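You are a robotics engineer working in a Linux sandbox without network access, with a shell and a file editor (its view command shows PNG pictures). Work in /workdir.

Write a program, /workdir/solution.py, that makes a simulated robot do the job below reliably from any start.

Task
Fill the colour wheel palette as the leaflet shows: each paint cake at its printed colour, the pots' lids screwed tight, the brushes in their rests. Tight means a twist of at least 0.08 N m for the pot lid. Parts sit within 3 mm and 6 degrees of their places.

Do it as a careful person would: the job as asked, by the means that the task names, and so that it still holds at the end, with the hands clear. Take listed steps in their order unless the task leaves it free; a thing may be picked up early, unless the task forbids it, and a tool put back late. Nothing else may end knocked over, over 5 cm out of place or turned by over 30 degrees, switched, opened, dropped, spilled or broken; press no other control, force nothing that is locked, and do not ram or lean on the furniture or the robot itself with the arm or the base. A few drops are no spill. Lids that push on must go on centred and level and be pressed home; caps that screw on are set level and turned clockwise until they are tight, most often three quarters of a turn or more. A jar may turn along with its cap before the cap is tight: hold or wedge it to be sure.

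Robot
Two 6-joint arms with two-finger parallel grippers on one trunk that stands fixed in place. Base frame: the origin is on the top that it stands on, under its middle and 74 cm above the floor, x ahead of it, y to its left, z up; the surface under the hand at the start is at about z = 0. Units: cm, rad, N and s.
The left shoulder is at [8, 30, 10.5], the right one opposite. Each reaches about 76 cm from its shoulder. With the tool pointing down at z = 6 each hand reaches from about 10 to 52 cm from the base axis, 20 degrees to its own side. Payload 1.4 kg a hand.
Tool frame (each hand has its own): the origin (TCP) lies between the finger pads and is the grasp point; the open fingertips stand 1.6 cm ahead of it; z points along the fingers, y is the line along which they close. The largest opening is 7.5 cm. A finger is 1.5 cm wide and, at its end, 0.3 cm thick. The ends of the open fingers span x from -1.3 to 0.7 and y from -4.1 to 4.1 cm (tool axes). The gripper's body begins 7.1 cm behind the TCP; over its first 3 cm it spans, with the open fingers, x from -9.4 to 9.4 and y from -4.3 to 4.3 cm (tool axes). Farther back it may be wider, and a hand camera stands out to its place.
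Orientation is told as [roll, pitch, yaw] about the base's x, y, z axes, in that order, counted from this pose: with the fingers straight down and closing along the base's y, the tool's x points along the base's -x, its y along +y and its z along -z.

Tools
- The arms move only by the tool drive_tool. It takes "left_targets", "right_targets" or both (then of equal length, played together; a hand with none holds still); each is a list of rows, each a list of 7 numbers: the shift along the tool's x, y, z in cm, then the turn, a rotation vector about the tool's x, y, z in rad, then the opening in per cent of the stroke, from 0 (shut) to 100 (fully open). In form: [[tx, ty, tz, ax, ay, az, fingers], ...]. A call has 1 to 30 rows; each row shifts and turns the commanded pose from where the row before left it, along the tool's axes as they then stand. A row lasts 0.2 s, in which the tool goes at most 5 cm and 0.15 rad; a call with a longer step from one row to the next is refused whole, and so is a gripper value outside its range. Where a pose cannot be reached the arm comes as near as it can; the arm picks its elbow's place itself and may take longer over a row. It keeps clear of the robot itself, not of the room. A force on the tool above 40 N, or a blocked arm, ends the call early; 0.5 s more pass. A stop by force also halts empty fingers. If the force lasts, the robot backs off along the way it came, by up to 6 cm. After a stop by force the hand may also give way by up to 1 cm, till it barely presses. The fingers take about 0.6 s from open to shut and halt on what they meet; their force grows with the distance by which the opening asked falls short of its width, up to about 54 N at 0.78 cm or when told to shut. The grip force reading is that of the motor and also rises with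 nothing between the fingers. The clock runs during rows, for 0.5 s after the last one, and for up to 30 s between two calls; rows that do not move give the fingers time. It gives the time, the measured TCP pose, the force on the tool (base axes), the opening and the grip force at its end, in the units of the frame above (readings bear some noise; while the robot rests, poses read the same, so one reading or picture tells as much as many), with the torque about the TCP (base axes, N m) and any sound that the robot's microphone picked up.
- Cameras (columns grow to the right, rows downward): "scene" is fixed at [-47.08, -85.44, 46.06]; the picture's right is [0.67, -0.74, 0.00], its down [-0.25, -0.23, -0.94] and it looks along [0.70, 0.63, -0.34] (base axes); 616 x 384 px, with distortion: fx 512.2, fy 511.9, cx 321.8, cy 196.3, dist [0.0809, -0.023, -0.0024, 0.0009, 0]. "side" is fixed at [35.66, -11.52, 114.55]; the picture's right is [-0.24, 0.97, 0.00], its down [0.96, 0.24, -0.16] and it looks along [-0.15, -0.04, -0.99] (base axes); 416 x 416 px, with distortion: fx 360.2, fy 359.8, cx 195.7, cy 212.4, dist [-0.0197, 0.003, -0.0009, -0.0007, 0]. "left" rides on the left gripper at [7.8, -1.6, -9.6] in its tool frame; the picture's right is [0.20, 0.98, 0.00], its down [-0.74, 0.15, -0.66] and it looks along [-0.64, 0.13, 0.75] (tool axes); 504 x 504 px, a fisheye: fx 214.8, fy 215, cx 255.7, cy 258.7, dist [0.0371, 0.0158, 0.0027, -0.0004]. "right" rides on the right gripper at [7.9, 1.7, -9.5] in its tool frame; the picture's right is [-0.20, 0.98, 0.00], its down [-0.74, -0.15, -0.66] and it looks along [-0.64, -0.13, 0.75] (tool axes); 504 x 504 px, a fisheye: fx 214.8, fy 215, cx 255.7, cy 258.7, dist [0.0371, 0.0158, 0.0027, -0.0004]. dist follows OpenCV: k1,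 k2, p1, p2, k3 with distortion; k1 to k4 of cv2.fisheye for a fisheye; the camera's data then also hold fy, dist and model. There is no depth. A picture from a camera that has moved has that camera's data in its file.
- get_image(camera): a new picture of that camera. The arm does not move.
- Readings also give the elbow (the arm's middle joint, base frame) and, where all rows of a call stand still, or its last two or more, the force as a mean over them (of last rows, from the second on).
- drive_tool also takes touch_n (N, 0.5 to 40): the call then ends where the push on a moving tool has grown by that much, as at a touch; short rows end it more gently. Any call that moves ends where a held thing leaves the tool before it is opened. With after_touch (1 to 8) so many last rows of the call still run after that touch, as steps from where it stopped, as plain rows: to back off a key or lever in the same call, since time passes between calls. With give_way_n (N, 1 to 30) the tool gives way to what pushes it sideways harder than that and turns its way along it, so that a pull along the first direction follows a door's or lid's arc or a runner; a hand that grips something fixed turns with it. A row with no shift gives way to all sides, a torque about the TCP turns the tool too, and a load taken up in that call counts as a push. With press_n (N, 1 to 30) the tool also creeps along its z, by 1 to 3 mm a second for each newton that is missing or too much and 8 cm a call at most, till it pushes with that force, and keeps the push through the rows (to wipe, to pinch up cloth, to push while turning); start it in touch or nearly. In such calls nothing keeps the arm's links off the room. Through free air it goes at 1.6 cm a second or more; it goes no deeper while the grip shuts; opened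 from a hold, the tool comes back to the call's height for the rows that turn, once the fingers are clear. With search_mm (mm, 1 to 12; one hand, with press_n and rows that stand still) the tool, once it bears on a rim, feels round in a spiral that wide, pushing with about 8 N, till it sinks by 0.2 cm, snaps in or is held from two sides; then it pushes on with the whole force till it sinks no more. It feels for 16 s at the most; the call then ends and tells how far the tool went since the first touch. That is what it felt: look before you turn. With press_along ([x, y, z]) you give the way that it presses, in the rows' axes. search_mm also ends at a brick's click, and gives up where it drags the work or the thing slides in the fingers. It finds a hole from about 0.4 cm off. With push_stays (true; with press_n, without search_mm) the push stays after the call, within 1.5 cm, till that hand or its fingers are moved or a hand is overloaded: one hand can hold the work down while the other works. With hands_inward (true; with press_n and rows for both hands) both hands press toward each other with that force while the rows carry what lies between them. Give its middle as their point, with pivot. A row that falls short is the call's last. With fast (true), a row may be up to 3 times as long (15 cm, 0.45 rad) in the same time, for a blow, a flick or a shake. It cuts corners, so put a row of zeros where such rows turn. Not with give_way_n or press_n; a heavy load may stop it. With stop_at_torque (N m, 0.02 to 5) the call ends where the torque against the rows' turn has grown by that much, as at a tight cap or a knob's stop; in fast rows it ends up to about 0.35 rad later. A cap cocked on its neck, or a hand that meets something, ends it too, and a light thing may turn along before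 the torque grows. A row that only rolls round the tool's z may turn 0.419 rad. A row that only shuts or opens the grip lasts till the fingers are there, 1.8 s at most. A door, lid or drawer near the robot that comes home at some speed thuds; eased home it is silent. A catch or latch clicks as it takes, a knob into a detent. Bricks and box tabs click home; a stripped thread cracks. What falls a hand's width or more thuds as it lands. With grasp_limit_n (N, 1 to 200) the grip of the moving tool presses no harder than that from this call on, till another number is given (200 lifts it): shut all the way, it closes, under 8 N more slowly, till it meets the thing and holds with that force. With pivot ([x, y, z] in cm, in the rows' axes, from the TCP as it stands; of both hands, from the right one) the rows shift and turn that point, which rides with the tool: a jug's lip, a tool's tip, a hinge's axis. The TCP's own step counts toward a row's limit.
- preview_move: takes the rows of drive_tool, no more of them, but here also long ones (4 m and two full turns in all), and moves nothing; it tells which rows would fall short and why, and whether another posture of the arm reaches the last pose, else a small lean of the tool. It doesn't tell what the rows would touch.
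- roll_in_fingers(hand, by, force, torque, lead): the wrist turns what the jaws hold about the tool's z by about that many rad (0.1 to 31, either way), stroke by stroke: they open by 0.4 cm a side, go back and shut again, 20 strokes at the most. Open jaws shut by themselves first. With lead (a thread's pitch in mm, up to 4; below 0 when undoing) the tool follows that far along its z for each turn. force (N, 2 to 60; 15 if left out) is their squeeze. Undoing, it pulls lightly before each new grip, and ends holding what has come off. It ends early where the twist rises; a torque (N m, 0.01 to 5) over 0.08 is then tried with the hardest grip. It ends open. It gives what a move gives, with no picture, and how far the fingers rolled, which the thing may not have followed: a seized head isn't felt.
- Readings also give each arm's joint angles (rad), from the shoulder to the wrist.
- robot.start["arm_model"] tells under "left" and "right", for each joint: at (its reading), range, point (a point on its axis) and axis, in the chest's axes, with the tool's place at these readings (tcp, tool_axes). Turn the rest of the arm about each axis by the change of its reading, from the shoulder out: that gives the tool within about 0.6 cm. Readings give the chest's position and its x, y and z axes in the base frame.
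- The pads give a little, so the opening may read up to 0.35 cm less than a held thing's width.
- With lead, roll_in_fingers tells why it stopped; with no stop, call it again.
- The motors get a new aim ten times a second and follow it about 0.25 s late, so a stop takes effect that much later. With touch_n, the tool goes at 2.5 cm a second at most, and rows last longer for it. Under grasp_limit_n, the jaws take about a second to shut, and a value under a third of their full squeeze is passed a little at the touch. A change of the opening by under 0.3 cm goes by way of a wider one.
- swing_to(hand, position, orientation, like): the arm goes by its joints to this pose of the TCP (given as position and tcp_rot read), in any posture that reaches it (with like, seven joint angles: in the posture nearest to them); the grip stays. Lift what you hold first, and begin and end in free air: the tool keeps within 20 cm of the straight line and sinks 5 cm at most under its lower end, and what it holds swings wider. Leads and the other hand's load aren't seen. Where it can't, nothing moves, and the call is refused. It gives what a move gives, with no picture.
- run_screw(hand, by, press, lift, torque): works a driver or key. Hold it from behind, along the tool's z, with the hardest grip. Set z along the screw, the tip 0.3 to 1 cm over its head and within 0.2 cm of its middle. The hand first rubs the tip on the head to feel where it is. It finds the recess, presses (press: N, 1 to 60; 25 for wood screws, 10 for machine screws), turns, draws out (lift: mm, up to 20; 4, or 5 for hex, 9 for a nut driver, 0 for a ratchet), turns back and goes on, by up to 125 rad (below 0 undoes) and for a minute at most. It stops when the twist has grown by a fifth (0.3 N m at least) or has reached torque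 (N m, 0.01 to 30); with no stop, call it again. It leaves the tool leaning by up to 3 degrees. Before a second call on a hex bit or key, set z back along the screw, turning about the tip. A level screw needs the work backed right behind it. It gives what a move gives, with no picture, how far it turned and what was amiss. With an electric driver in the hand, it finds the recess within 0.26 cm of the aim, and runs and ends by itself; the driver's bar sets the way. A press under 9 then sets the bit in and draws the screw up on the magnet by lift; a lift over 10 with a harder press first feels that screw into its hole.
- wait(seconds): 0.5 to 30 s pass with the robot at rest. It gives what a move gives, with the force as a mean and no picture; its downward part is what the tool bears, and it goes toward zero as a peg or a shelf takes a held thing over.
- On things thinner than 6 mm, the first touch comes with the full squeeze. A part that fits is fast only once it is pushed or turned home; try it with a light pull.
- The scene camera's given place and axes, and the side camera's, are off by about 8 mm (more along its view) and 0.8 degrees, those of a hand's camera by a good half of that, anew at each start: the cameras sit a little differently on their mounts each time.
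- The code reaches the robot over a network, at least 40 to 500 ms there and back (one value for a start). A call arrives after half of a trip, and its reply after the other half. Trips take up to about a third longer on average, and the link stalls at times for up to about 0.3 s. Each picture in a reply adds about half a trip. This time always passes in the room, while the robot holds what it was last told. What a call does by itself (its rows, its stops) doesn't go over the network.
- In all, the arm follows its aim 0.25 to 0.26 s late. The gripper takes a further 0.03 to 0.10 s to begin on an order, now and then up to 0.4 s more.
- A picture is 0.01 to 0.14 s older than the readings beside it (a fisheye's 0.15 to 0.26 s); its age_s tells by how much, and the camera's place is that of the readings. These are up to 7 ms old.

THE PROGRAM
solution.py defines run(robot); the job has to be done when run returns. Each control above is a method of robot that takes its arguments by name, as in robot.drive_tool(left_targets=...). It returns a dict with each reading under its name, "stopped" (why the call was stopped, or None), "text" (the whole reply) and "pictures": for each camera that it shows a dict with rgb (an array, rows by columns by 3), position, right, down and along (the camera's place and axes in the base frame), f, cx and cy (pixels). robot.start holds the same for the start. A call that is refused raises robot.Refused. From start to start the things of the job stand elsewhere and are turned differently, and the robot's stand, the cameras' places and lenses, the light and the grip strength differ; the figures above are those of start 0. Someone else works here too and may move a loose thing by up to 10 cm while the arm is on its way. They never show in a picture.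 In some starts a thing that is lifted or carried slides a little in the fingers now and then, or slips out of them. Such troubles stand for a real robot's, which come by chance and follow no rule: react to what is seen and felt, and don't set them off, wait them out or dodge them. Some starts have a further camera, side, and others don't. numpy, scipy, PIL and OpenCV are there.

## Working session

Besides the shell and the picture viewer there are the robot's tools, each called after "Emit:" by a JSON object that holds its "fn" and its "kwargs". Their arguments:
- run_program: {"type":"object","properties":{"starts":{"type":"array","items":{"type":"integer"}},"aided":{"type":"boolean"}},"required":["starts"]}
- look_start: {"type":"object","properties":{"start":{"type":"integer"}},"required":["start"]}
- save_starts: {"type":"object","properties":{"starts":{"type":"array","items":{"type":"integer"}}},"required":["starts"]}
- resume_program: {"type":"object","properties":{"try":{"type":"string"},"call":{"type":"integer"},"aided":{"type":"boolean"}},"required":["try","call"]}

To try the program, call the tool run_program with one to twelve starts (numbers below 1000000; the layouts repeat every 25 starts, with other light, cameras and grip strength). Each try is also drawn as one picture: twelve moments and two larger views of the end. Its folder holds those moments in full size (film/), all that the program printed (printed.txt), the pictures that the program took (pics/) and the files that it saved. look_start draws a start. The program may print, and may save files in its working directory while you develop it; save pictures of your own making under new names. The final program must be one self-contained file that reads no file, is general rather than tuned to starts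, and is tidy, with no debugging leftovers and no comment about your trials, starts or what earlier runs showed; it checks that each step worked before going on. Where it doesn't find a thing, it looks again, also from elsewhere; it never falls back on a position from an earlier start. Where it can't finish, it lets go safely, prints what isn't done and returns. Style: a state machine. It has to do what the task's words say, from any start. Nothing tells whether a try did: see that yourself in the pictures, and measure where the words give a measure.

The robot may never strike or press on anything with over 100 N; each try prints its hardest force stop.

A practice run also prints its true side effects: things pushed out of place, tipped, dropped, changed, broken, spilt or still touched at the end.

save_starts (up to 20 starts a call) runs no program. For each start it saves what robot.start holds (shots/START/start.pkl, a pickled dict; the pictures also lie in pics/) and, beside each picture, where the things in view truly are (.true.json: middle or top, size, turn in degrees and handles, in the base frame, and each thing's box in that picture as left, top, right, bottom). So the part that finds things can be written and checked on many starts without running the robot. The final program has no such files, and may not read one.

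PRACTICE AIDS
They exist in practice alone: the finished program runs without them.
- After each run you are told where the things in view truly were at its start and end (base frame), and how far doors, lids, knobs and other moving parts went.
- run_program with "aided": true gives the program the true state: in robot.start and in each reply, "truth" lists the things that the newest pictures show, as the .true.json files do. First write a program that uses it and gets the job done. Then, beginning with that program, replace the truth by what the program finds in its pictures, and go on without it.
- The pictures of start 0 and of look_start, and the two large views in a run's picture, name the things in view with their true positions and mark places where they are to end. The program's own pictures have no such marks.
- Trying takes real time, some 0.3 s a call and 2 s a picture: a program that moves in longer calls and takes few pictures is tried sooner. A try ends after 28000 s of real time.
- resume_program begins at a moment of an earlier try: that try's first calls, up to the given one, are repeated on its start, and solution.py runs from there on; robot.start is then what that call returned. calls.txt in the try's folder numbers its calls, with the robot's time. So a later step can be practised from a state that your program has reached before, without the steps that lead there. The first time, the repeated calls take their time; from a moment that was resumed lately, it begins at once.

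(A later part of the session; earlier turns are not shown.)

```bash
cd /workdir; cut -c1-170 runs/011_start101/trace.txt
```

```text
0 0 find_palette None right
4 7 calibrate None right
14 25 find_leaflet None right
14 25 calibrate None right
25 49 take_stock None left
25 49 choose_part None left
25 49 search None left
27 73 choose_part None left
27 73 search None left
29 81 choose_part None left
29 81 search None left
31 87 choose_part None left
31 87 search None left
33 96 choose_part None left
33 96 search None left
36 107 choose_part None right
36 107 search None right
38 114 choose_part None right
38 114 search None right
40 121 choose_part None right
40 121    plan pink right final True cost 3.1 pitch 30 [24.786 21.785  0.91 ]
40 121 reach pink right
43 132    !! Setback('it is no longer where it was seen')
43 132 recover pink right
44 134 choose_part pink right
44 134 search pink right
46 138 choose_part pink right
46 138 search pink right
48 146 choose_part pink right
48 146    plan pink right final True cost 3.0 pitch 30 [24.917 21.725  1.181]
48 146 reach pink right
50 152    !! Setback('it is no longer where it was seen')
50 152 recover pink right
51 155 choose_part pink right
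51 155 search pink right
53 160 choose_part pink right
53 160    plan pink right final True cost 3.0 pitch 30 [24.959 21.798  1.213]
53 160 reach pink right
55 167 grasp pink right
57 171    settle [-0.313 -0.044 -0.374] -> [-0.002  0.022  0.008 -0.001  0.002  0.01 ] 1
59 174    opening 3.46 [-0.007  0.     0.255  0.     0.     0.   ]
59 174 carry pink right
60 178 align pink right
61 178    load [-0.148 -0.01   0.18   0.     0.018 -0.   ]
61 178    palette [-0.094  0.123  0.045 -0.009  0.001 -0.002] [-0.54  -0.259  1.597 -0.011  0.02  -0.   ]
69 189    settle [-0.346 -0.01  -0.189] -> [-0.004  0.011 -0.113  0.    -0.002  0.003] 7
70 189    load [ 0.011 -0.003  0.003 -0.     0.008  0.   ]
70 189    palette [-0.015  0.171  0.165 -0.003 -0.     0.001] [-0.073  0.054  0.737  0.003  0.011  0.002]
74 193    settle [-0.15   0.053 -0.213] -> [ 0.032 -0.018  0.021 -0.011 -0.002  0.026] 4
75 193    load [ 0.008 -0.02  -0.005 -0.001  0.001 -0.   ]
75 193    palette [ 0.04  -0.067  0.119 -0.005 -0.002 -0.001] [ 0.19  -0.024  1.008 -0.011 -0.003  0.027]
76 195    settle [ 0.114 -0.025  0.058] -> [-0.022 -0.022  0.007 -0.008  0.002  0.019] 1
77 195    load [-0.01  -0.009  0.014 -0.001 -0.005 -0.   ]
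77 195    palette [ 0.018  0.076  0.152 -0.002 -0.003 -0.001] [-0.018  0.007  0.945 -0.008 -0.001  0.019]
77 195 insert pink right
78 199 release pink right
80 201 check pink right
81 201    palette [ 0.05  -0.104  0.156 -0.003 -0.004  0.001] 
81 201    verdict pink 0.8717948717948718 68 [-0.087  0.077  0.036  0.027  0.031 -0.   ]
81 201 choose_part pink right
81 201    plan red right final True cost 2.7 pitch 10 [ 22.387 -46.942   0.794]
81 201 reach red right
83 207 grasp red right
85 211    settle [ 0.082 -0.09   0.193] -> [ 0.041 -0.023  0.212  0.005  0.003  0.005] 1
87 215    opening 3.46 [-0.114  0.     0.039  0.    -0.     0.   ]
87 215 carry red right
88 220 align red right
89 220    load [ 0.032 -0.037  0.144  0.     0.046  0.   ]
89 220    palette [-0.041 -0.136  0.165 -0.006 -0.003  0.001] [ 0.368 -0.3    1.611 -0.002  0.035  0.007]
97 231    settle [-0.093 -0.09  -0.074] -> [-0.135  0.085 -0.075  0.009  0.004 -0.062] 7
98 231    load [-0.038  0.003  0.026 -0.     0.004 -0.   ]
98 231    palette [ 0.04   0.178  0.143 -0.001 -0.002 -0.004] [-0.242  0.183  0.914  0.01   0.013 -0.058]
106 241    settle [-0.164  0.057 -0.037] -> [-0.054  0.029 -0.037  0.009 -0.005 -0.046] 7
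107 241    load [ 0.012 -0.003 -0.007 -0.     0.    -0.   ]
107 241    palette [ 0.128 -0.025  0.165 -0.003 -0.002 -0.003] [ 0.097  0.137  0.892  0.008 -0.007 -0.043]
109 243    settle [ 0.031  0.144 -0.058] -> [ 0.036 -0.004 -0.059 -0.003 -0.007  0.004] 2
110 243    load [-0.007 -0.006  0.007 -0.     0.002 -0.   ]
110 243    palette [-0.075 -0.016  0.165 -0.003 -0.001  0.001] [ 0.081 -0.093  0.899 -0.003 -0.004  0.003]
110 243 insert red right
111 246 release red right
113 248 check red right
114 248    palette [ 0.044 -0.01   0.157 -0.002 -0.003  0.004] 
114 248    verdict red 0.8571428571428571 66 [-0.054  0.026 -0.085  0.016  0.005  0.   ]
114 248 choose_part red right
114 248    plan white right final True cost 3.1 pitch 20 [42.551  9.224  0.876]
114 248 reach white right
116 252    !! Setback('it is no longer where it was seen')
116 252 recover white right
117 255 choose_part white right
117 255 search white right
119 259 choose_part white right
119 259    plan white right final True cost 3.0 pitch 20 [42.862  9.325  1.239]
119 259 reach white right
121 262 grasp white right
123 267    settle [0.547 0.045 0.475] -> [ 0.078  0.004  0.233 -0.005  0.004 -0.01 ] 1
125 271    opening 3.46 [ 0.081  0.     0.208  0.    -0.     0.   ]
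125 271 carry white right
126 274 align white right
127 274    load [ 0.004 -0.008 -0.047  0.001  0.042 -0.   ]
127 274    palette [-0.194 -0.082  0.274 -0.     0.004  0.004] [ 0.171 -0.15   1.147 -0.     0.048  0.   ]
133 281    settle [ 0.144 -0.192  0.197] -> [-0.009 -0.002  0.086  0.011  0.057 -0.022] 6
134 281    load [-0.045 -0.012  0.029  0.001  0.001  0.   ]
134 281    palette [ 0.098 -0.052  0.281 -0.001 -0.002 -0.001] [-0.031  0.134  1.145  0.018  0.059 -0.021]
138 286    settle [-0.214 -0.021 -0.095] -> [-0.017 -0.003 -0.115  0.009 -0.005 -0.028] 3
139 286    load [ 0.014 -0.008 -0.011  0.001  0.     0.   ]
139 286    palette [ 0.036  0.038  0.298 -0.001  0.003 -0.   ] [-0.031  0.058  0.744  0.006 -0.006 -0.028]
146 294    settle [-0.057  0.016 -0.206] -> [ 0.009 -0.011 -0.096  0.025 -0.014 -0.076] 7
147 294    load [ 0.01  -0.005 -0.01   0.     0.002  0.   ]
147 294    palette [ 0.107  0.075  0.3    0.002 -0.001 -0.005] [-0.14   0.124  0.857  0.028 -0.007 -0.071]
155 304    settle [-0.044 -0.104  0.153] -> [ 0.011  0.026 -0.057  0.009 -0.003 -0.032] 7
156 304    load [ 0.063  0.007 -0.027  0.    -0.006 -0.   ]
156 304    palette [-0.22   0.055  0.259  0.005  0.     0.006] [ 0.232 -0.185  0.857  0.007 -0.007 -0.038]
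163 315    settle [ 0.199 -0.226 -0.093] -> [-0.054 -0.038 -0.071  0.022  0.009 -0.04 ] 7
163 315 insert white right
165 320    !! Setback('it did not go into its place')
165 320 recover white right
165 320 carry white right
166 321 align white right
167 321    load [ 0.117  0.003 -0.065  0.001 -0.007  0.   ]
167 321    palette [ 0.045 -0.061  0.255  0.001  0.003 -0.002] [ 0.329  0.04   1.667  0.004 -0.013 -0.002]
171 327    settle [0.064 0.144 0.367] -> [0.014 0.006 0.081 0.003 0.007 0.021] 3
172 327    load [-0.066 -0.002  0.038  0.     0.003  0.   ]
172 327    palette [ 0.142 -0.017  0.367  0.002  0.001 -0.003] [-0.1    0.197  0.97   0.005  0.011  0.024]
179 335    settle [-0.129  0.157  0.02 ] -> [ 0.014  0.015 -0.11  -0.005  0.004  0.041] 7
180 335    load [ 0.032 -0.001 -0.017  0.    -0.001  0.   ]
180 335    palette [-0.013  0.105  0.286  0.005 -0.    -0.   ] [-0.012  0.007  0.89  -0.004  0.006  0.041]
180 335 insert white right
182 340    !! Setback('it did not go into its place')
182 340 recover white right
182 340 carry white right
183 342 align white right
184 342    load [ 0.044  0.007 -0.025  0.001 -0.003  0.   ]
184 342    palette [-0.006 -0.067  0.215  0.001  0.002  0.   ] [ 0.092 -0.114  1.139 -0.006  0.001  0.002]
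191 350    settle [ 0.063 -0.156  0.189] -> [-0.046  0.054  0.095  0.031  0.004 -0.109] 7
192 350    load [-0.182 -0.018  0.097  0.     0.011  0.   ]
192 350    palette [ 0.057  0.026  0.243  0.001  0.002 -0.001] [-0.258  0.144  1.11   0.032  0.016 -0.108]
200 359    settle [-0.001  0.163  0.272] -> [ 0.036  0.017  0.11  -0.008  0.004  0.048] 7
201 359    load [ 0.105  0.011 -0.055  0.    -0.004 -0.   ]
201 359    palette [-0.056 -0.051  0.342  0.002  0.001 -0.001] [ 0.214  0.046  0.908 -0.007  0.001  0.05 ]
202 361    settle [ 0.185  0.005 -0.042] -> [ 0.01  -0.01  -0.062 -0.014  0.008  0.087] 1
203 361    load [ 0.037  0.002 -0.015  0.    -0.005 -0.   ]
203 361    palette [-0.008  0.014  0.362  0.003 -0.001  0.002] [ 0.1    0.01   0.861 -0.013  0.005  0.085]
203 361 insert white right
204 364 release white right
206 367 check white right
207 367    palette [ 0.094  0.018  0.307  0.002 -0.002  0.   ] 
207 367    verdict white 0.7564102564102564 59 [-0.187  0.099  0.105  0.005 -0.031  0.   ]
207 367 choose_part white right
207 367    plan dish left final True cost 3.2 pitch 30 [57.538 16.22   0.861]
207 367 reach dish right
210 377 grasp dish left
212 381    settle [-0.115 -0.159 -0.193] -> [-0.169 -0.01  -0.185 -0.004 -0.004  0.037] 1
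214 385    opening 5.28 [-0.03   0.    -0.142  0.     0.     0.   ]
214 385 carry dish left
215 390 align dish left
216 390    load [ 0.035  0.035  0.139  0.     0.04  -0.   ]
216 390    palette [-0.222 -0.239  0.082 -0.004  0.002  0.002] [ 0.091  0.18   1.72   0.008  0.038 -0.001]
220 396    settle [-0.362 -0.018 -0.395] -> [-0.027 -0.032  0.011  0.006 -0.001 -0.014] 3
221 396    load [-0.112  0.008  0.003 -0.002  0.107 -0.   ]
221 396    palette [ 0.025 -0.007  0.081 -0.003  0.002 -0.001] [-0.12  -0.006  0.959  0.003  0.106 -0.012]
229 406    settle [-0.161  0.015 -0.415] -> [-0.059  0.001 -0.235  0.014  0.005 -0.021] 7
230 406    load [-0.     0.026 -0.03  -0.001  0.061 -0.   ]
230 406    palette [ 0.047  0.007  0.082 -0.002 -0.     0.001] [-0.053  0.046  0.694  0.015  0.069 -0.021]
238 415    settle [-0.183 -0.069 -0.004] -> [ 0.073 -0.058 -0.093  0.031 -0.008 -0.031] 7
239 415    load [ 0.051  0.03  -0.066 -0.     0.035 -0.   ]
239 415    palette [ 0.076 -0.124  0.084 -0.     0.001 -0.003] [ 0.153  0.112  0.779  0.029  0.027 -0.027]
240 417    settle [ 0.108  0.11  -0.171] -> [-0.009  0.002 -0.052  0.017  0.029 -0.015] 1
241 417    load [ 0.035  0.002 -0.015  0.001 -0.002 -0.   ]
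241 417    palette [ 0.107  0.087  0.269  0.003 -0.004  0.001] [-0.051 -0.014  0.717  0.018  0.033 -0.016]
245 421    settle [-0.101 -0.015 -0.232] -> [-0.003  0.005 -0.091  0.02   0.027 -0.017] 4
245 421 insert dish left
246 425 release dish left
248 428 check dish left
249 428    palette [-0.18   0.121  0.212 -0.    -0.     0.003] 
249 428    verdict dish 0.727810650887574 123 [ 0.039 -0.    -0.077 -0.002 -0.014 -0.   ]
249 428 choose_part dish left
249 428    plan sponge right final True cost 2.8 pitch 10 [ 28.781 -64.606   1.17 ]
249 428 reach sponge left
252 437 grasp sponge right
254 442    settle [-0.231  0.149 -0.08 ] -> [-0.02   0.007 -0.116 -0.002  0.002 -0.04 ] 1
256 446    opening 3.36 [ 0.003  0.    -0.118  0.    -0.     0.   ]
256 446 carry sponge right
257 452 align sponge right
258 452    load [ 0.199  0.013  0.112  0.    -0.031 -0.002]
258 452    palette [-0.096  0.021  0.09  -0.008 -0.002  0.001] [-0.021 -0.146  1.558  0.002 -0.032 -0.006]
262 457    settle [-0.118 -0.132  0.375] -> [ 0.028 -0.002  0.011  0.     0.001 -0.01 ] 3
263 457    load [-0.025  0.008  0.038  0.001 -0.001 -0.002]
263 457    palette [-0.06  -0.012  0.135 -0.009  0.006  0.001] [-0.037 -0.084  1.146  0.001  0.008 -0.013]
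263 457 insert sponge right
265 462    !! Setback('it did not go into its place')
265 462 recover sponge right
265 462 carry sponge right
266 464 align sponge right
267 464    load [-0.068 -0.027  0.012 -0.001  0.046  0.001]
267 464    palette [ 0.091  0.072  0.113 -0.006 -0.001 -0.002] [ 0.121 -0.153  1.943 -0.018  0.046 -0.   ]
275 472    settle [-0.063  0.07  -0.133] -> [-0.005 -0.01   0.001 -0.003  0.002 -0.003] 7
276 472    load [-0.015 -0.003  0.004 -0.002 -0.001  0.   ]
276 472    palette [-0.027 -0.027  0.069 -0.009 -0.003  0.002] [-0.045 -0.1    1.067 -0.008 -0.    -0.004]
276 472 insert sponge right
278 476    !! Setback('it did not go into its place')
278 476 recover sponge right
278 476 carry sponge right
279 478 align sponge right
280 478    load [ 0.014 -0.006 -0.014 -0.001  0.003  0.001]
280 478    palette [-0.01  -0.04   0.073 -0.008 -0.002  0.001] [ 0.016 -0.152  1.794 -0.015  0.003  0.007]
283 482    settle [-0.162 -0.032  0.037] -> [ 0.023 -0.012 -0.011  0.005 -0.001 -0.006] 2
284 482    load [-0.012 -0.002  0.013 -0.001 -0.001  0.   ]
284 482    palette [ 0.018  0.006  0.089 -0.008 -0.004  0.   ] [ 0.023 -0.087  1.014  0.004 -0.004 -0.006]
284 482 insert sponge right
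285 484 release sponge right
287 487 check sponge right
288 487    palette [-0.013 -0.089  0.046 -0.01  -0.002 -0.003] 
288 487    verdict sponge 0.8555555555555555 77 [ 0.129 -0.054 -0.108 -0.001 -0.044  0.004]
288 487 choose_part sponge right
288 487    plan brush right final True cost 2.5 pitch -10 [ 48.356 -52.378   1.481]
288 487 reach brush right
290 491    !! Setback('it is no longer where it was seen')
290 491 recover brush right
291 494 choose_part brush right
291 494    plan brush right final True cost 4.0 pitch 10 [ 51.629 -52.91    1.453]
291 494 reach brush right
293 496 grasp brush right
297 504    settle [-0.176 -0.25  -0.469] -> [-0.08  -0.146 -0.353  0.002  0.017 -0.001] 3
299 507    opening 0.87 [-0.064  0.    -0.274 -0.     0.     0.   ]
299 507 carry brush right
300 513 align brush right
301 513    load [ 0.264 -0.08   0.798 -0.    -0.025 -0.003]
301 513    palette [-0.002  0.148  0.123 -0.007 -0.002 -0.   ] [ 0.523 -0.42   1.955 -0.007 -0.034  0.003]
306 519    settle [ 0.233 -0.305 -0.327] -> [-0.002  0.003 -0.042  0.001  0.009 -0.006] 4
307 519    load [ 0.004  0.002 -0.035 -0.    -0.007  0.   ]
307 519    palette [-0.112 -0.043  0.168 -0.008 -0.003  0.002] [ 0.04   0.19   0.805  0.002  0.002 -0.008]
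310 522    settle [ 0.089  0.049 -0.137] -> [-0.009  0.004 -0.063  0.006  0.005 -0.006] 3
311 522    load [ 0.014  0.002 -0.012 -0.    -0.007 -0.   ]
311 522    palette [ 0.047  0.003  0.123 -0.007 -0.004 -0.001] [-0.08   0.147  0.923  0.005 -0.    -0.006]
311 522 insert brush right
312 524 release brush right
314 527 check brush right
315 527    palette [-0.071 -0.075  0.137 -0.006 -0.004  0.004] 
315 527    verdict brush 0.5189873417721519 41 [-0.087 -0.056 -0.065  0.    -0.027  0.01 ]
315 527 choose_part brush right
315 527    plan brush right final True cost 3.2 pitch -10 [ 48.686 -51.701   1.324]
315 527 reach brush right
317 532 grasp brush right
320 538    settle [-0.138 -0.157 -0.442] -> [ 0.013 -0.065 -0.281 -0.006  0.026  0.009] 2
322 541    opening 0.91 [-0.077  0.    -0.24   0.    -0.     0.   ]
322 541 carry brush right
323 546 align brush right
324 546    load [ 0.161  0.061  0.171  0.    -0.068 -0.001]
324 546    palette [ 0.056  0.151  0.075 -0.006 -0.001  0.001] [ 0.215 -0.112  1.408 -0.002 -0.071  0.001]
326 549    settle [ 0.019 -0.074 -0.028] -> [-0.021  0.    -0.038  0.004  0.002  0.013] 1
327 549    load [ 0.002  0.014  0.007  0.    -0.002 -0.002]
327 549    palette [ 0.016  0.068  0.132 -0.003 -0.002 -0.003] [-0.075  0.16   0.888  0.001  0.001  0.014]
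327 549 insert brush right
328 551 release brush right
330 554 check brush right
331 554    palette [ 0.102 -0.113  0.165 -0.003 -0.004 -0.001] 
331 554    verdict brush 0.9078947368421053 69 [ 0.187 -0.066 -0.117  0.    -0.016  0.005]
331 554 choose_part brush right
331 554    plan pot right final True cost 1.8 pitch 10 [ 29.128 -44.429   1.901]
331 554 reach pot right
333 558 grasp pot right
335 564    settle [0.19  0.267 0.371] -> [ 0.081  0.016  0.062  0.005  0.003 -0.035] 1
337 567    opening 4.39 [ 0.04   0.     0.025  0.    -0.     0.   ]
337 567 carry pot right
338 571 align pot right
339 571    load [ 0.219 -0.048 -0.236  0.002  0.019  0.   ]
339 571    palette [ 0.002 -0.056  0.173 -0.002 -0.002 -0.002] [ 0.667 -0.233  2.039 -0.001  0.012  0.002]
346 579    settle [ 0.09  -0.14   0.082] -> [-0.     0.023  0.009  0.004  0.008  0.01 ] 6
347 579    load [-0.011  0.011 -0.001  0.002  0.002 -0.002]
347 579    palette [-0.173 -0.037  0.161 -0.002  0.001  0.008] [-0.265  0.046  1.701  0.007  0.012  0.   ]
354 588    settle [-0.265  0.096  0.051] -> [-0.004  0.086 -0.185  0.012 -0.002 -0.003] 7
355 588    load [-0.002 -0.002 -0.006 -0.     0.002 -0.   ]
355 588    palette [ 0.081 -0.041  0.243 -0.003 -0.001 -0.003] [ 0.103 -0.041  1.372  0.011 -0.002  0.   ]
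362 596    settle [ 0.105  0.006 -0.278] -> [ 0.009 -0.037  0.113  0.001  0.009 -0.008] 7
363 596    load [-0.017  0.012  0.023  0.002 -0.002 -0.002]
363 596    palette [-0.123  0.093  0.237  0.002  0.001  0.004] [-0.17   0.056  1.76   0.008  0.008 -0.014]
369 603    settle [-0.17   0.111  0.11 ] -> [-0.015 -0.004 -0.096  0.007 -0.006 -0.003] 6
370 603    load [-0.027  0.041  0.029  0.006 -0.002 -0.009]
370 603    palette [ 0.163 -0.036  0.206 -0.001 -0.001 -0.004] [ 0.154 -0.092  1.62   0.01  -0.01  -0.008]
376 610    settle [ 0.158 -0.042 -0.03 ] -> [ 0.026  0.027 -0.05   0.012 -0.001  0.003] 6
376 610 insert pot right
377 613 release pot right
379 616 check pot right
380 616    palette [-0.06  -0.094  0.195 -0.005 -0.003 -0.001] 
380 616    verdict pot 0.4322916666666667 83 [ 0.296 -0.316  0.217 -0.069 -0.018 -0.071]
380 616 choose_part pot right
380 616    plan pot right final True cost 1.6 pitch 10 [ 13.711 -44.466   1.923]
380 616 reach pot right
382 623 grasp pot right
386 631    settle [ 0.426 -0.201  0.205] -> [-0.118  0.22  -0.206 -0.023 -0.039 -0.075] 3
388 635    opening 4.48 [-0.251  0.    -0.28   0.    -0.     0.   ]
388 635 carry pot right
389 639 align pot right
390 639    load [-0.024  0.129  0.04   0.015  0.037 -0.025]
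390 639    palette [ 0.209  0.101  0.139 -0.005 -0.004 -0.004] [ 0.112  0.216  2.594  0.017  0.023 -0.011]
392 642    settle [-0.08  -0.089 -0.049] -> [ 0.019 -0.009 -0.11   0.002 -0.    -0.009] 1
393 642    load [ 0.026 -0.003 -0.021  0.003 -0.002 -0.005]
393 642    palette [-0.048  0.053  0.1   -0.004 -0.003  0.001] [ 0.037 -0.067  1.574  0.004 -0.002 -0.015]
393 642 insert pot right
394 646 release pot right
396 649 check pot right
397 649    palette [ 0.066 -0.048  0.157 -0.005 -0.001 -0.002] 
397 649    verdict pot 0.8205128205128205 160 [ 0.206 -0.004 -0.04   0.001 -0.035 -0.007]
397 649 choose_part pot right
397 649    plan lid right final True cost 4.4 pitch 10 [ 40.934 -53.216   0.8  ]
397 649 reach lid right
399 652 grasp lid right
403 659    settle [-0.181 -0.127 -0.167] -> [-0.139 -0.013 -0.094 -0.004 -0.007  0.013] 3
405 663    opening 4.18 [-0.038  0.     0.004  0.    -0.     0.   ]
405 663 carry lid right
406 667 align lid right
407 667    load [ 0.071 -0.025  0.    -0.     0.054 -0.   ]
407 667    palette [-0.099 -0.089  0.156 -0.003 -0.006  0.003] [-0.139 -0.106  1.854  0.001  0.051 -0.003]
412 673    settle [-0.312  0.005 -0.359] -> [-0.003  0.005 -0.083  0.005 -0.012  0.01 ] 4
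413 673    load [ 0.016 -0.018 -0.02   0.001  0.001  0.   ]
413 673    palette [-0.027  0.076  0.194 -0.005 -0.004 -0.   ] [-0.031  0.037  1.345  0.004 -0.011  0.011]
413 673 insert lid right
414 678 screw lid right
414 678 release lid right
416 680 check lid right
417 680    palette [-0.123 -0.104  0.129 -0.006 -0.004  0.002] 
417 680    verdict lid 0.5555555555555556 45 [-0.295  0.025  0.307 -0.053 -0.032 -0.   ]
417 680 choose_part lid right
417 680    plan lid right final True cost 3.4 pitch 0 [ 37.316 -44.505   1.008]
417 680 reach lid right
419 685 grasp lid right
420 689    settle [-0.061  0.02   0.053] -> [-0.061  0.02   0.053 -0.004  0.001  0.001] 0
422 692    opening 4.22 [-0.073  0.     0.181  0.     0.     0.   ]
422 692 carry lid right
423 696 align lid right
424 696    load [ 0.175 -0.027 -0.039  0.001  0.049 -0.   ]
424 696    palette [ 0.261  0.028  0.193 -0.007 -0.006 -0.004] [0.428 0.316 1.62  0.01  0.038 0.008]
431 706    settle [0.415 0.338 0.17 ] -> [ 0.062 -0.017  0.052  0.013  0.036 -0.054] 7
432 706    load [ 0.055 -0.01  -0.056  0.001 -0.007  0.   ]
432 706    palette [-0.065  0.075  0.208 -0.002 -0.004  0.001] [ 0.049 -0.056  1.442  0.015  0.033 -0.055]
432 706 insert lid right
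433 709 screw lid right
433 709 release lid right
435 712 check lid right
436 712    palette [ 0.007 -0.151  0.161 -0.008 -0.005 -0.   ] 
436 712    verdict lid 0.8375 67 [-0.063  0.095  0.414 -0.001 -0.035  0.   ]
436 712 choose_part lid right
436 712 finish lid right
```

View /workdir/runs/011_start101/film.png

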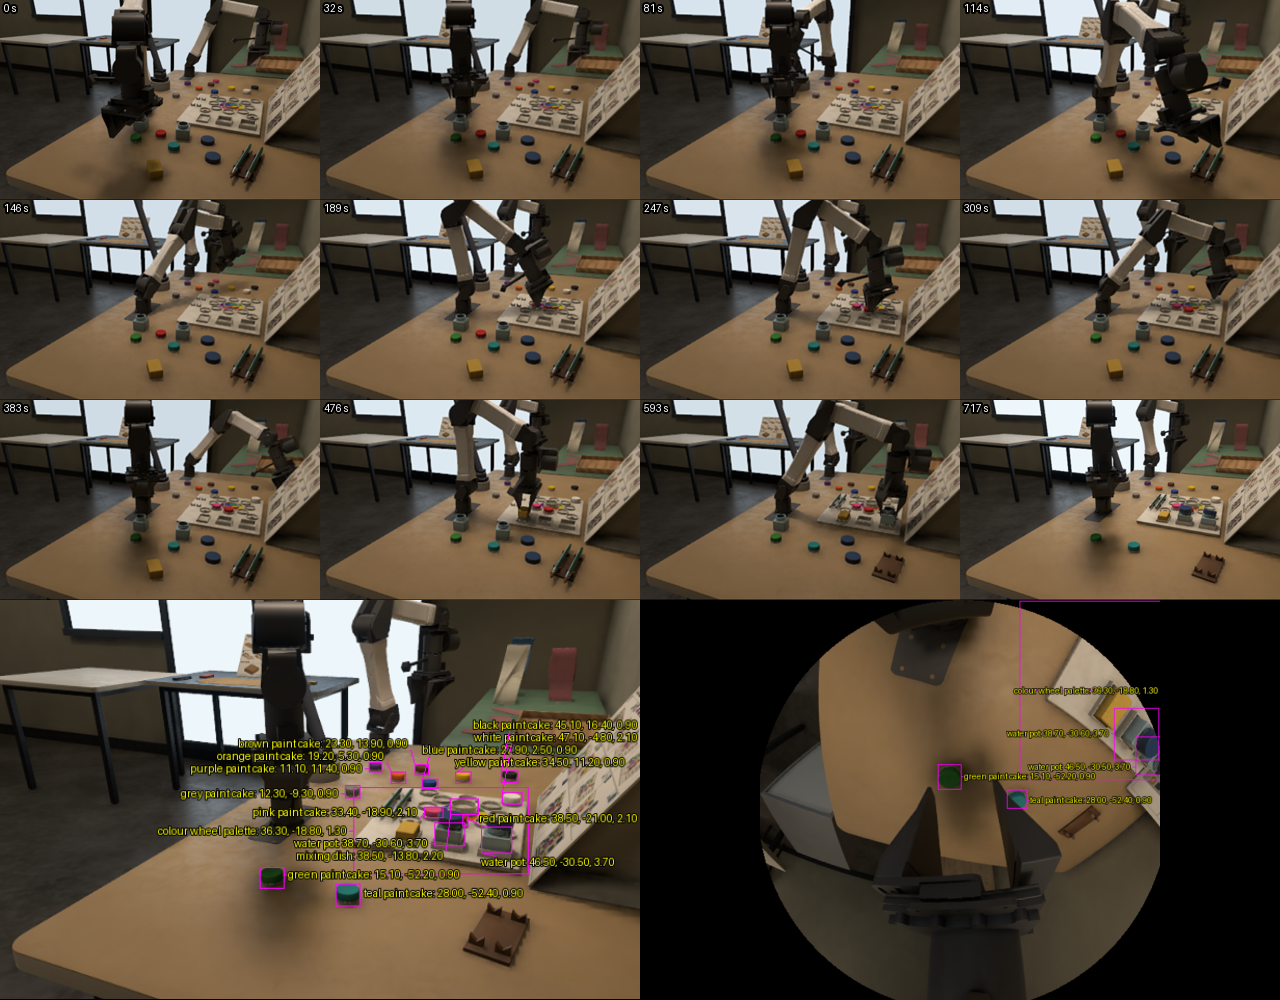

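```bash
cd /workdir; cut -c1-150 runs/011_start100/trace.txt | grep -v "choose_part\|recover" | awk 'NR<95 || NR>255' | head -190
```

```text
0 0 find_palette None right
2 4 calibrate None right
13 27 find_leaflet None right
13 27 calibrate None right
27 62 take_stock None left
27 62 search None left
29 86 search None left
31 93 search None left
33 100 search None left
36 112 search None right
38 119 search None right
40 127 search None right
42 133 search None right
44 138 search None right
46 145 search None right
48 154 search None right
50 163 search None right
52 172 search None right
54 178 search None right
56 186 search None right
58 195 search None right
60 202 search None right
62 208    plan pink left final True cost 3.0 pitch 20 [25.227 23.789  0.966]
62 208 reach pink right
65 217 grasp pink left
67 221    settle [0.269 0.059 0.037] -> [ 0.055  0.004  0.109 -0.002  0.001  0.007] 1
69 224    opening 3.46 [ 0.016  0.     0.121  0.    -0.     0.   ]
69 224 carry pink left
70 228 align pink left
71 228    load [0.01  0.01  0.039 0.    0.012 0.   ]
71 228    palette [-0.056  0.129  0.108  0.001 -0.003  0.002] [-0.014 -0.208  1.983 -0.001  0.007 -0.005]
79 238    settle [-0.306 -0.194 -0.358] -> [-0.027  0.    -0.033  0.021  0.001 -0.068] 7
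80 238    load [-0.116  0.005  0.07   0.     0.038 -0.   ]
80 238    palette [ 0.144 -0.176  0.06  -0.003 -0.006 -0.003] [-0.124  0.215  1.027  0.027  0.04  -0.065]
83 242    settle [-0.03   0.097 -0.501] -> [-0.007 -0.026  0.084  0.003  0.    -0.006] 2
84 242    load [-0.036  0.001  0.016  0.001  0.006  0.   ]
84 242    palette [ 0.005 -0.019  0.096 -0.003 -0.006 -0.003] [ 0.016 -0.022  1.013  0.004  0.006 -0.003]
84 242 insert pink left
86 247    !! Setback('it did not go into its place')
86 247 carry pink left
87 249 align pink left
88 249    load [ 0.005  0.001 -0.01   0.     0.001  0.   ]
88 249    palette [-0.078 -0.007  0.096 -0.002 -0.003  0.001] [ 0.208 -0.048  1.375  0.001  0.002  0.005]
96 258    settle [-0.043  0.171 -0.526] -> [ 0.287 -0.033  0.106 -0.001 -0.012  0.012] 7
97 258    load [ 0.015 -0.002 -0.007  0.    -0.002  0.   ]
97 258    palette [ 0.017  0.07   0.18   0.001 -0.004  0.001] [ 0.301 -0.09   0.973 -0.003 -0.012  0.011]
102 264    settle [ 0.252 -0.083  0.023] -> [-0.027 -0.004 -0.039  0.011 -0.002 -0.02 ] 5
103 264    load [-0.022  0.001  0.012  0.     0.     0.   ]
103 264    palette [ 0.086 -0.077  0.096  0.002 -0.004 -0.003] [-0.029  0.096  1.009  0.01  -0.001 -0.017]
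110 272    settle [-0.078  0.103  0.06 ] -> [-0.021  0.071 -0.191  0.    -0.003  0.002] 7
111 272    load [ 0.014 -0.004 -0.005  0.001 -0.002  0.   ]
111 272    palette [-0.14   0.028  0.097 -0.001 -0.001  0.002] [ 0.136 -0.034  0.743  0.002 -0.009  0.   ]
117 279    settle [ 0.091 -0.026 -0.207] -> [ 0.016 -0.009  0.134  0.002 -0.011  0.006] 6
118 279    load [-0.013  0.005  0.007  0.     0.002  0.   ]
118 279    palette [ 0.112  0.08   0.142  0.002 -0.005  0.001] [-0.081 -0.021  1.056  0.001 -0.004  0.004]
125 287    settle [-0.131 -0.013  0.106] -> [-0.136  0.034 -0.156  0.005 -0.004 -0.004] 7
125 287 insert pink left
127 291    !! Setback('it did not go into its place')
127 291 carry pink left
128 292 align pink left
129 292    load [ 0.021 -0.002 -0.018 -0.     0.002  0.   ]
129 292    palette [-0.073  0.045  0.063  0.001 -0.003  0.001] [ 0.05  -0.075  2.081 -0.001 -0.003 -0.001]
137 302    settle [0.015 0.057 0.06 ] -> [ 0.08  -0.006  0.105  0.021 -0.006 -0.056] 7
138 302    load [-0.051  0.006  0.028  0.     0.001  0.   ]
138 302    palette [ 0.095 -0.275  0.109 -0.002 -0.004 -0.005] [ 0.143  0.267  1.029  0.024 -0.006 -0.05 ]
140 305    settle [0.095 0.278 0.079] -> [-0.018 -0.011  0.077  0.001 -0.002  0.005] 2
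141 305    load [ 0.024 -0.001 -0.008  0.    -0.002  0.   ]
141 305    palette [ 0.054  0.024  0.133 -0.002 -0.006 -0.001] [-0.    -0.016  0.997  0.001 -0.002  0.005]
141 305 insert pink left
143 310    !! Setback('it did not go into its place')
143 310 carry pink left
144 312 align pink left
145 312    load [ 0.03   0.001 -0.023 -0.     0.001  0.   ]
145 312    palette [-0.042 -0.035  0.059 -0.002 -0.004  0.   ] [ 0.125  0.008  2.028  0.003 -0.005 -0.001]
146 313    settle [-0.008  0.004 -0.091] -> [-0.008  0.004 -0.091  0.    -0.001  0.004] 0
147 313    load [-0.003  0.     0.011  0.    -0.004  0.   ]
147 313    palette [ 0.021  0.077  0.107  0.    -0.006  0.002] [-0.019 -0.058  0.829 -0.001 -0.002  0.003]
154 321    settle [-0.068 -0.048 -0.121] -> [ 0.092 -0.009  0.293  0.003 -0.009 -0.008] 7
155 321    load [-0.009 -0.001 -0.     0.     0.002  0.   ]
155 321    palette [-0.039  0.053  0.126  0.002 -0.004  0.001] [ 0.136 -0.078  1.23   0.001 -0.007 -0.009]
160 327    settle [ 0.087 -0.071  0.28 ] -> [-0.028  0.007  0.049  0.006 -0.002 -0.021] 5
161 327    load [ 0.029 -0.003 -0.014  0.    -0.002  0.   ]
161 327    palette [-0.075 -0.018  0.142  0.001 -0.001 -0.   ] [ 0.117 -0.025  0.965  0.006 -0.007 -0.021]
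161 327 insert pink left
162 330 release pink left
164 334 check pink left
165 334    palette [-0.105 -0.04  -0.157 -0.001  0.006 -0.002] 
165 334    verdict pink 0.9358974358974359 73 [-0.156 -0.041  0.018  0.003  0.048  0.   ]
165 334    plan red right final True cost 3.1 pitch -10 [ 13.466 -38.354   0.862]
165 334 reach red left
168 343 grasp red right
172 351    settle [-1.053 -0.071 -1.863] -> [-1.038  0.328 -1.407  0.052 -0.058 -0.171] 3
173 355    !! Setback('the fingers did not get hold of it')
174 356 search red right
```

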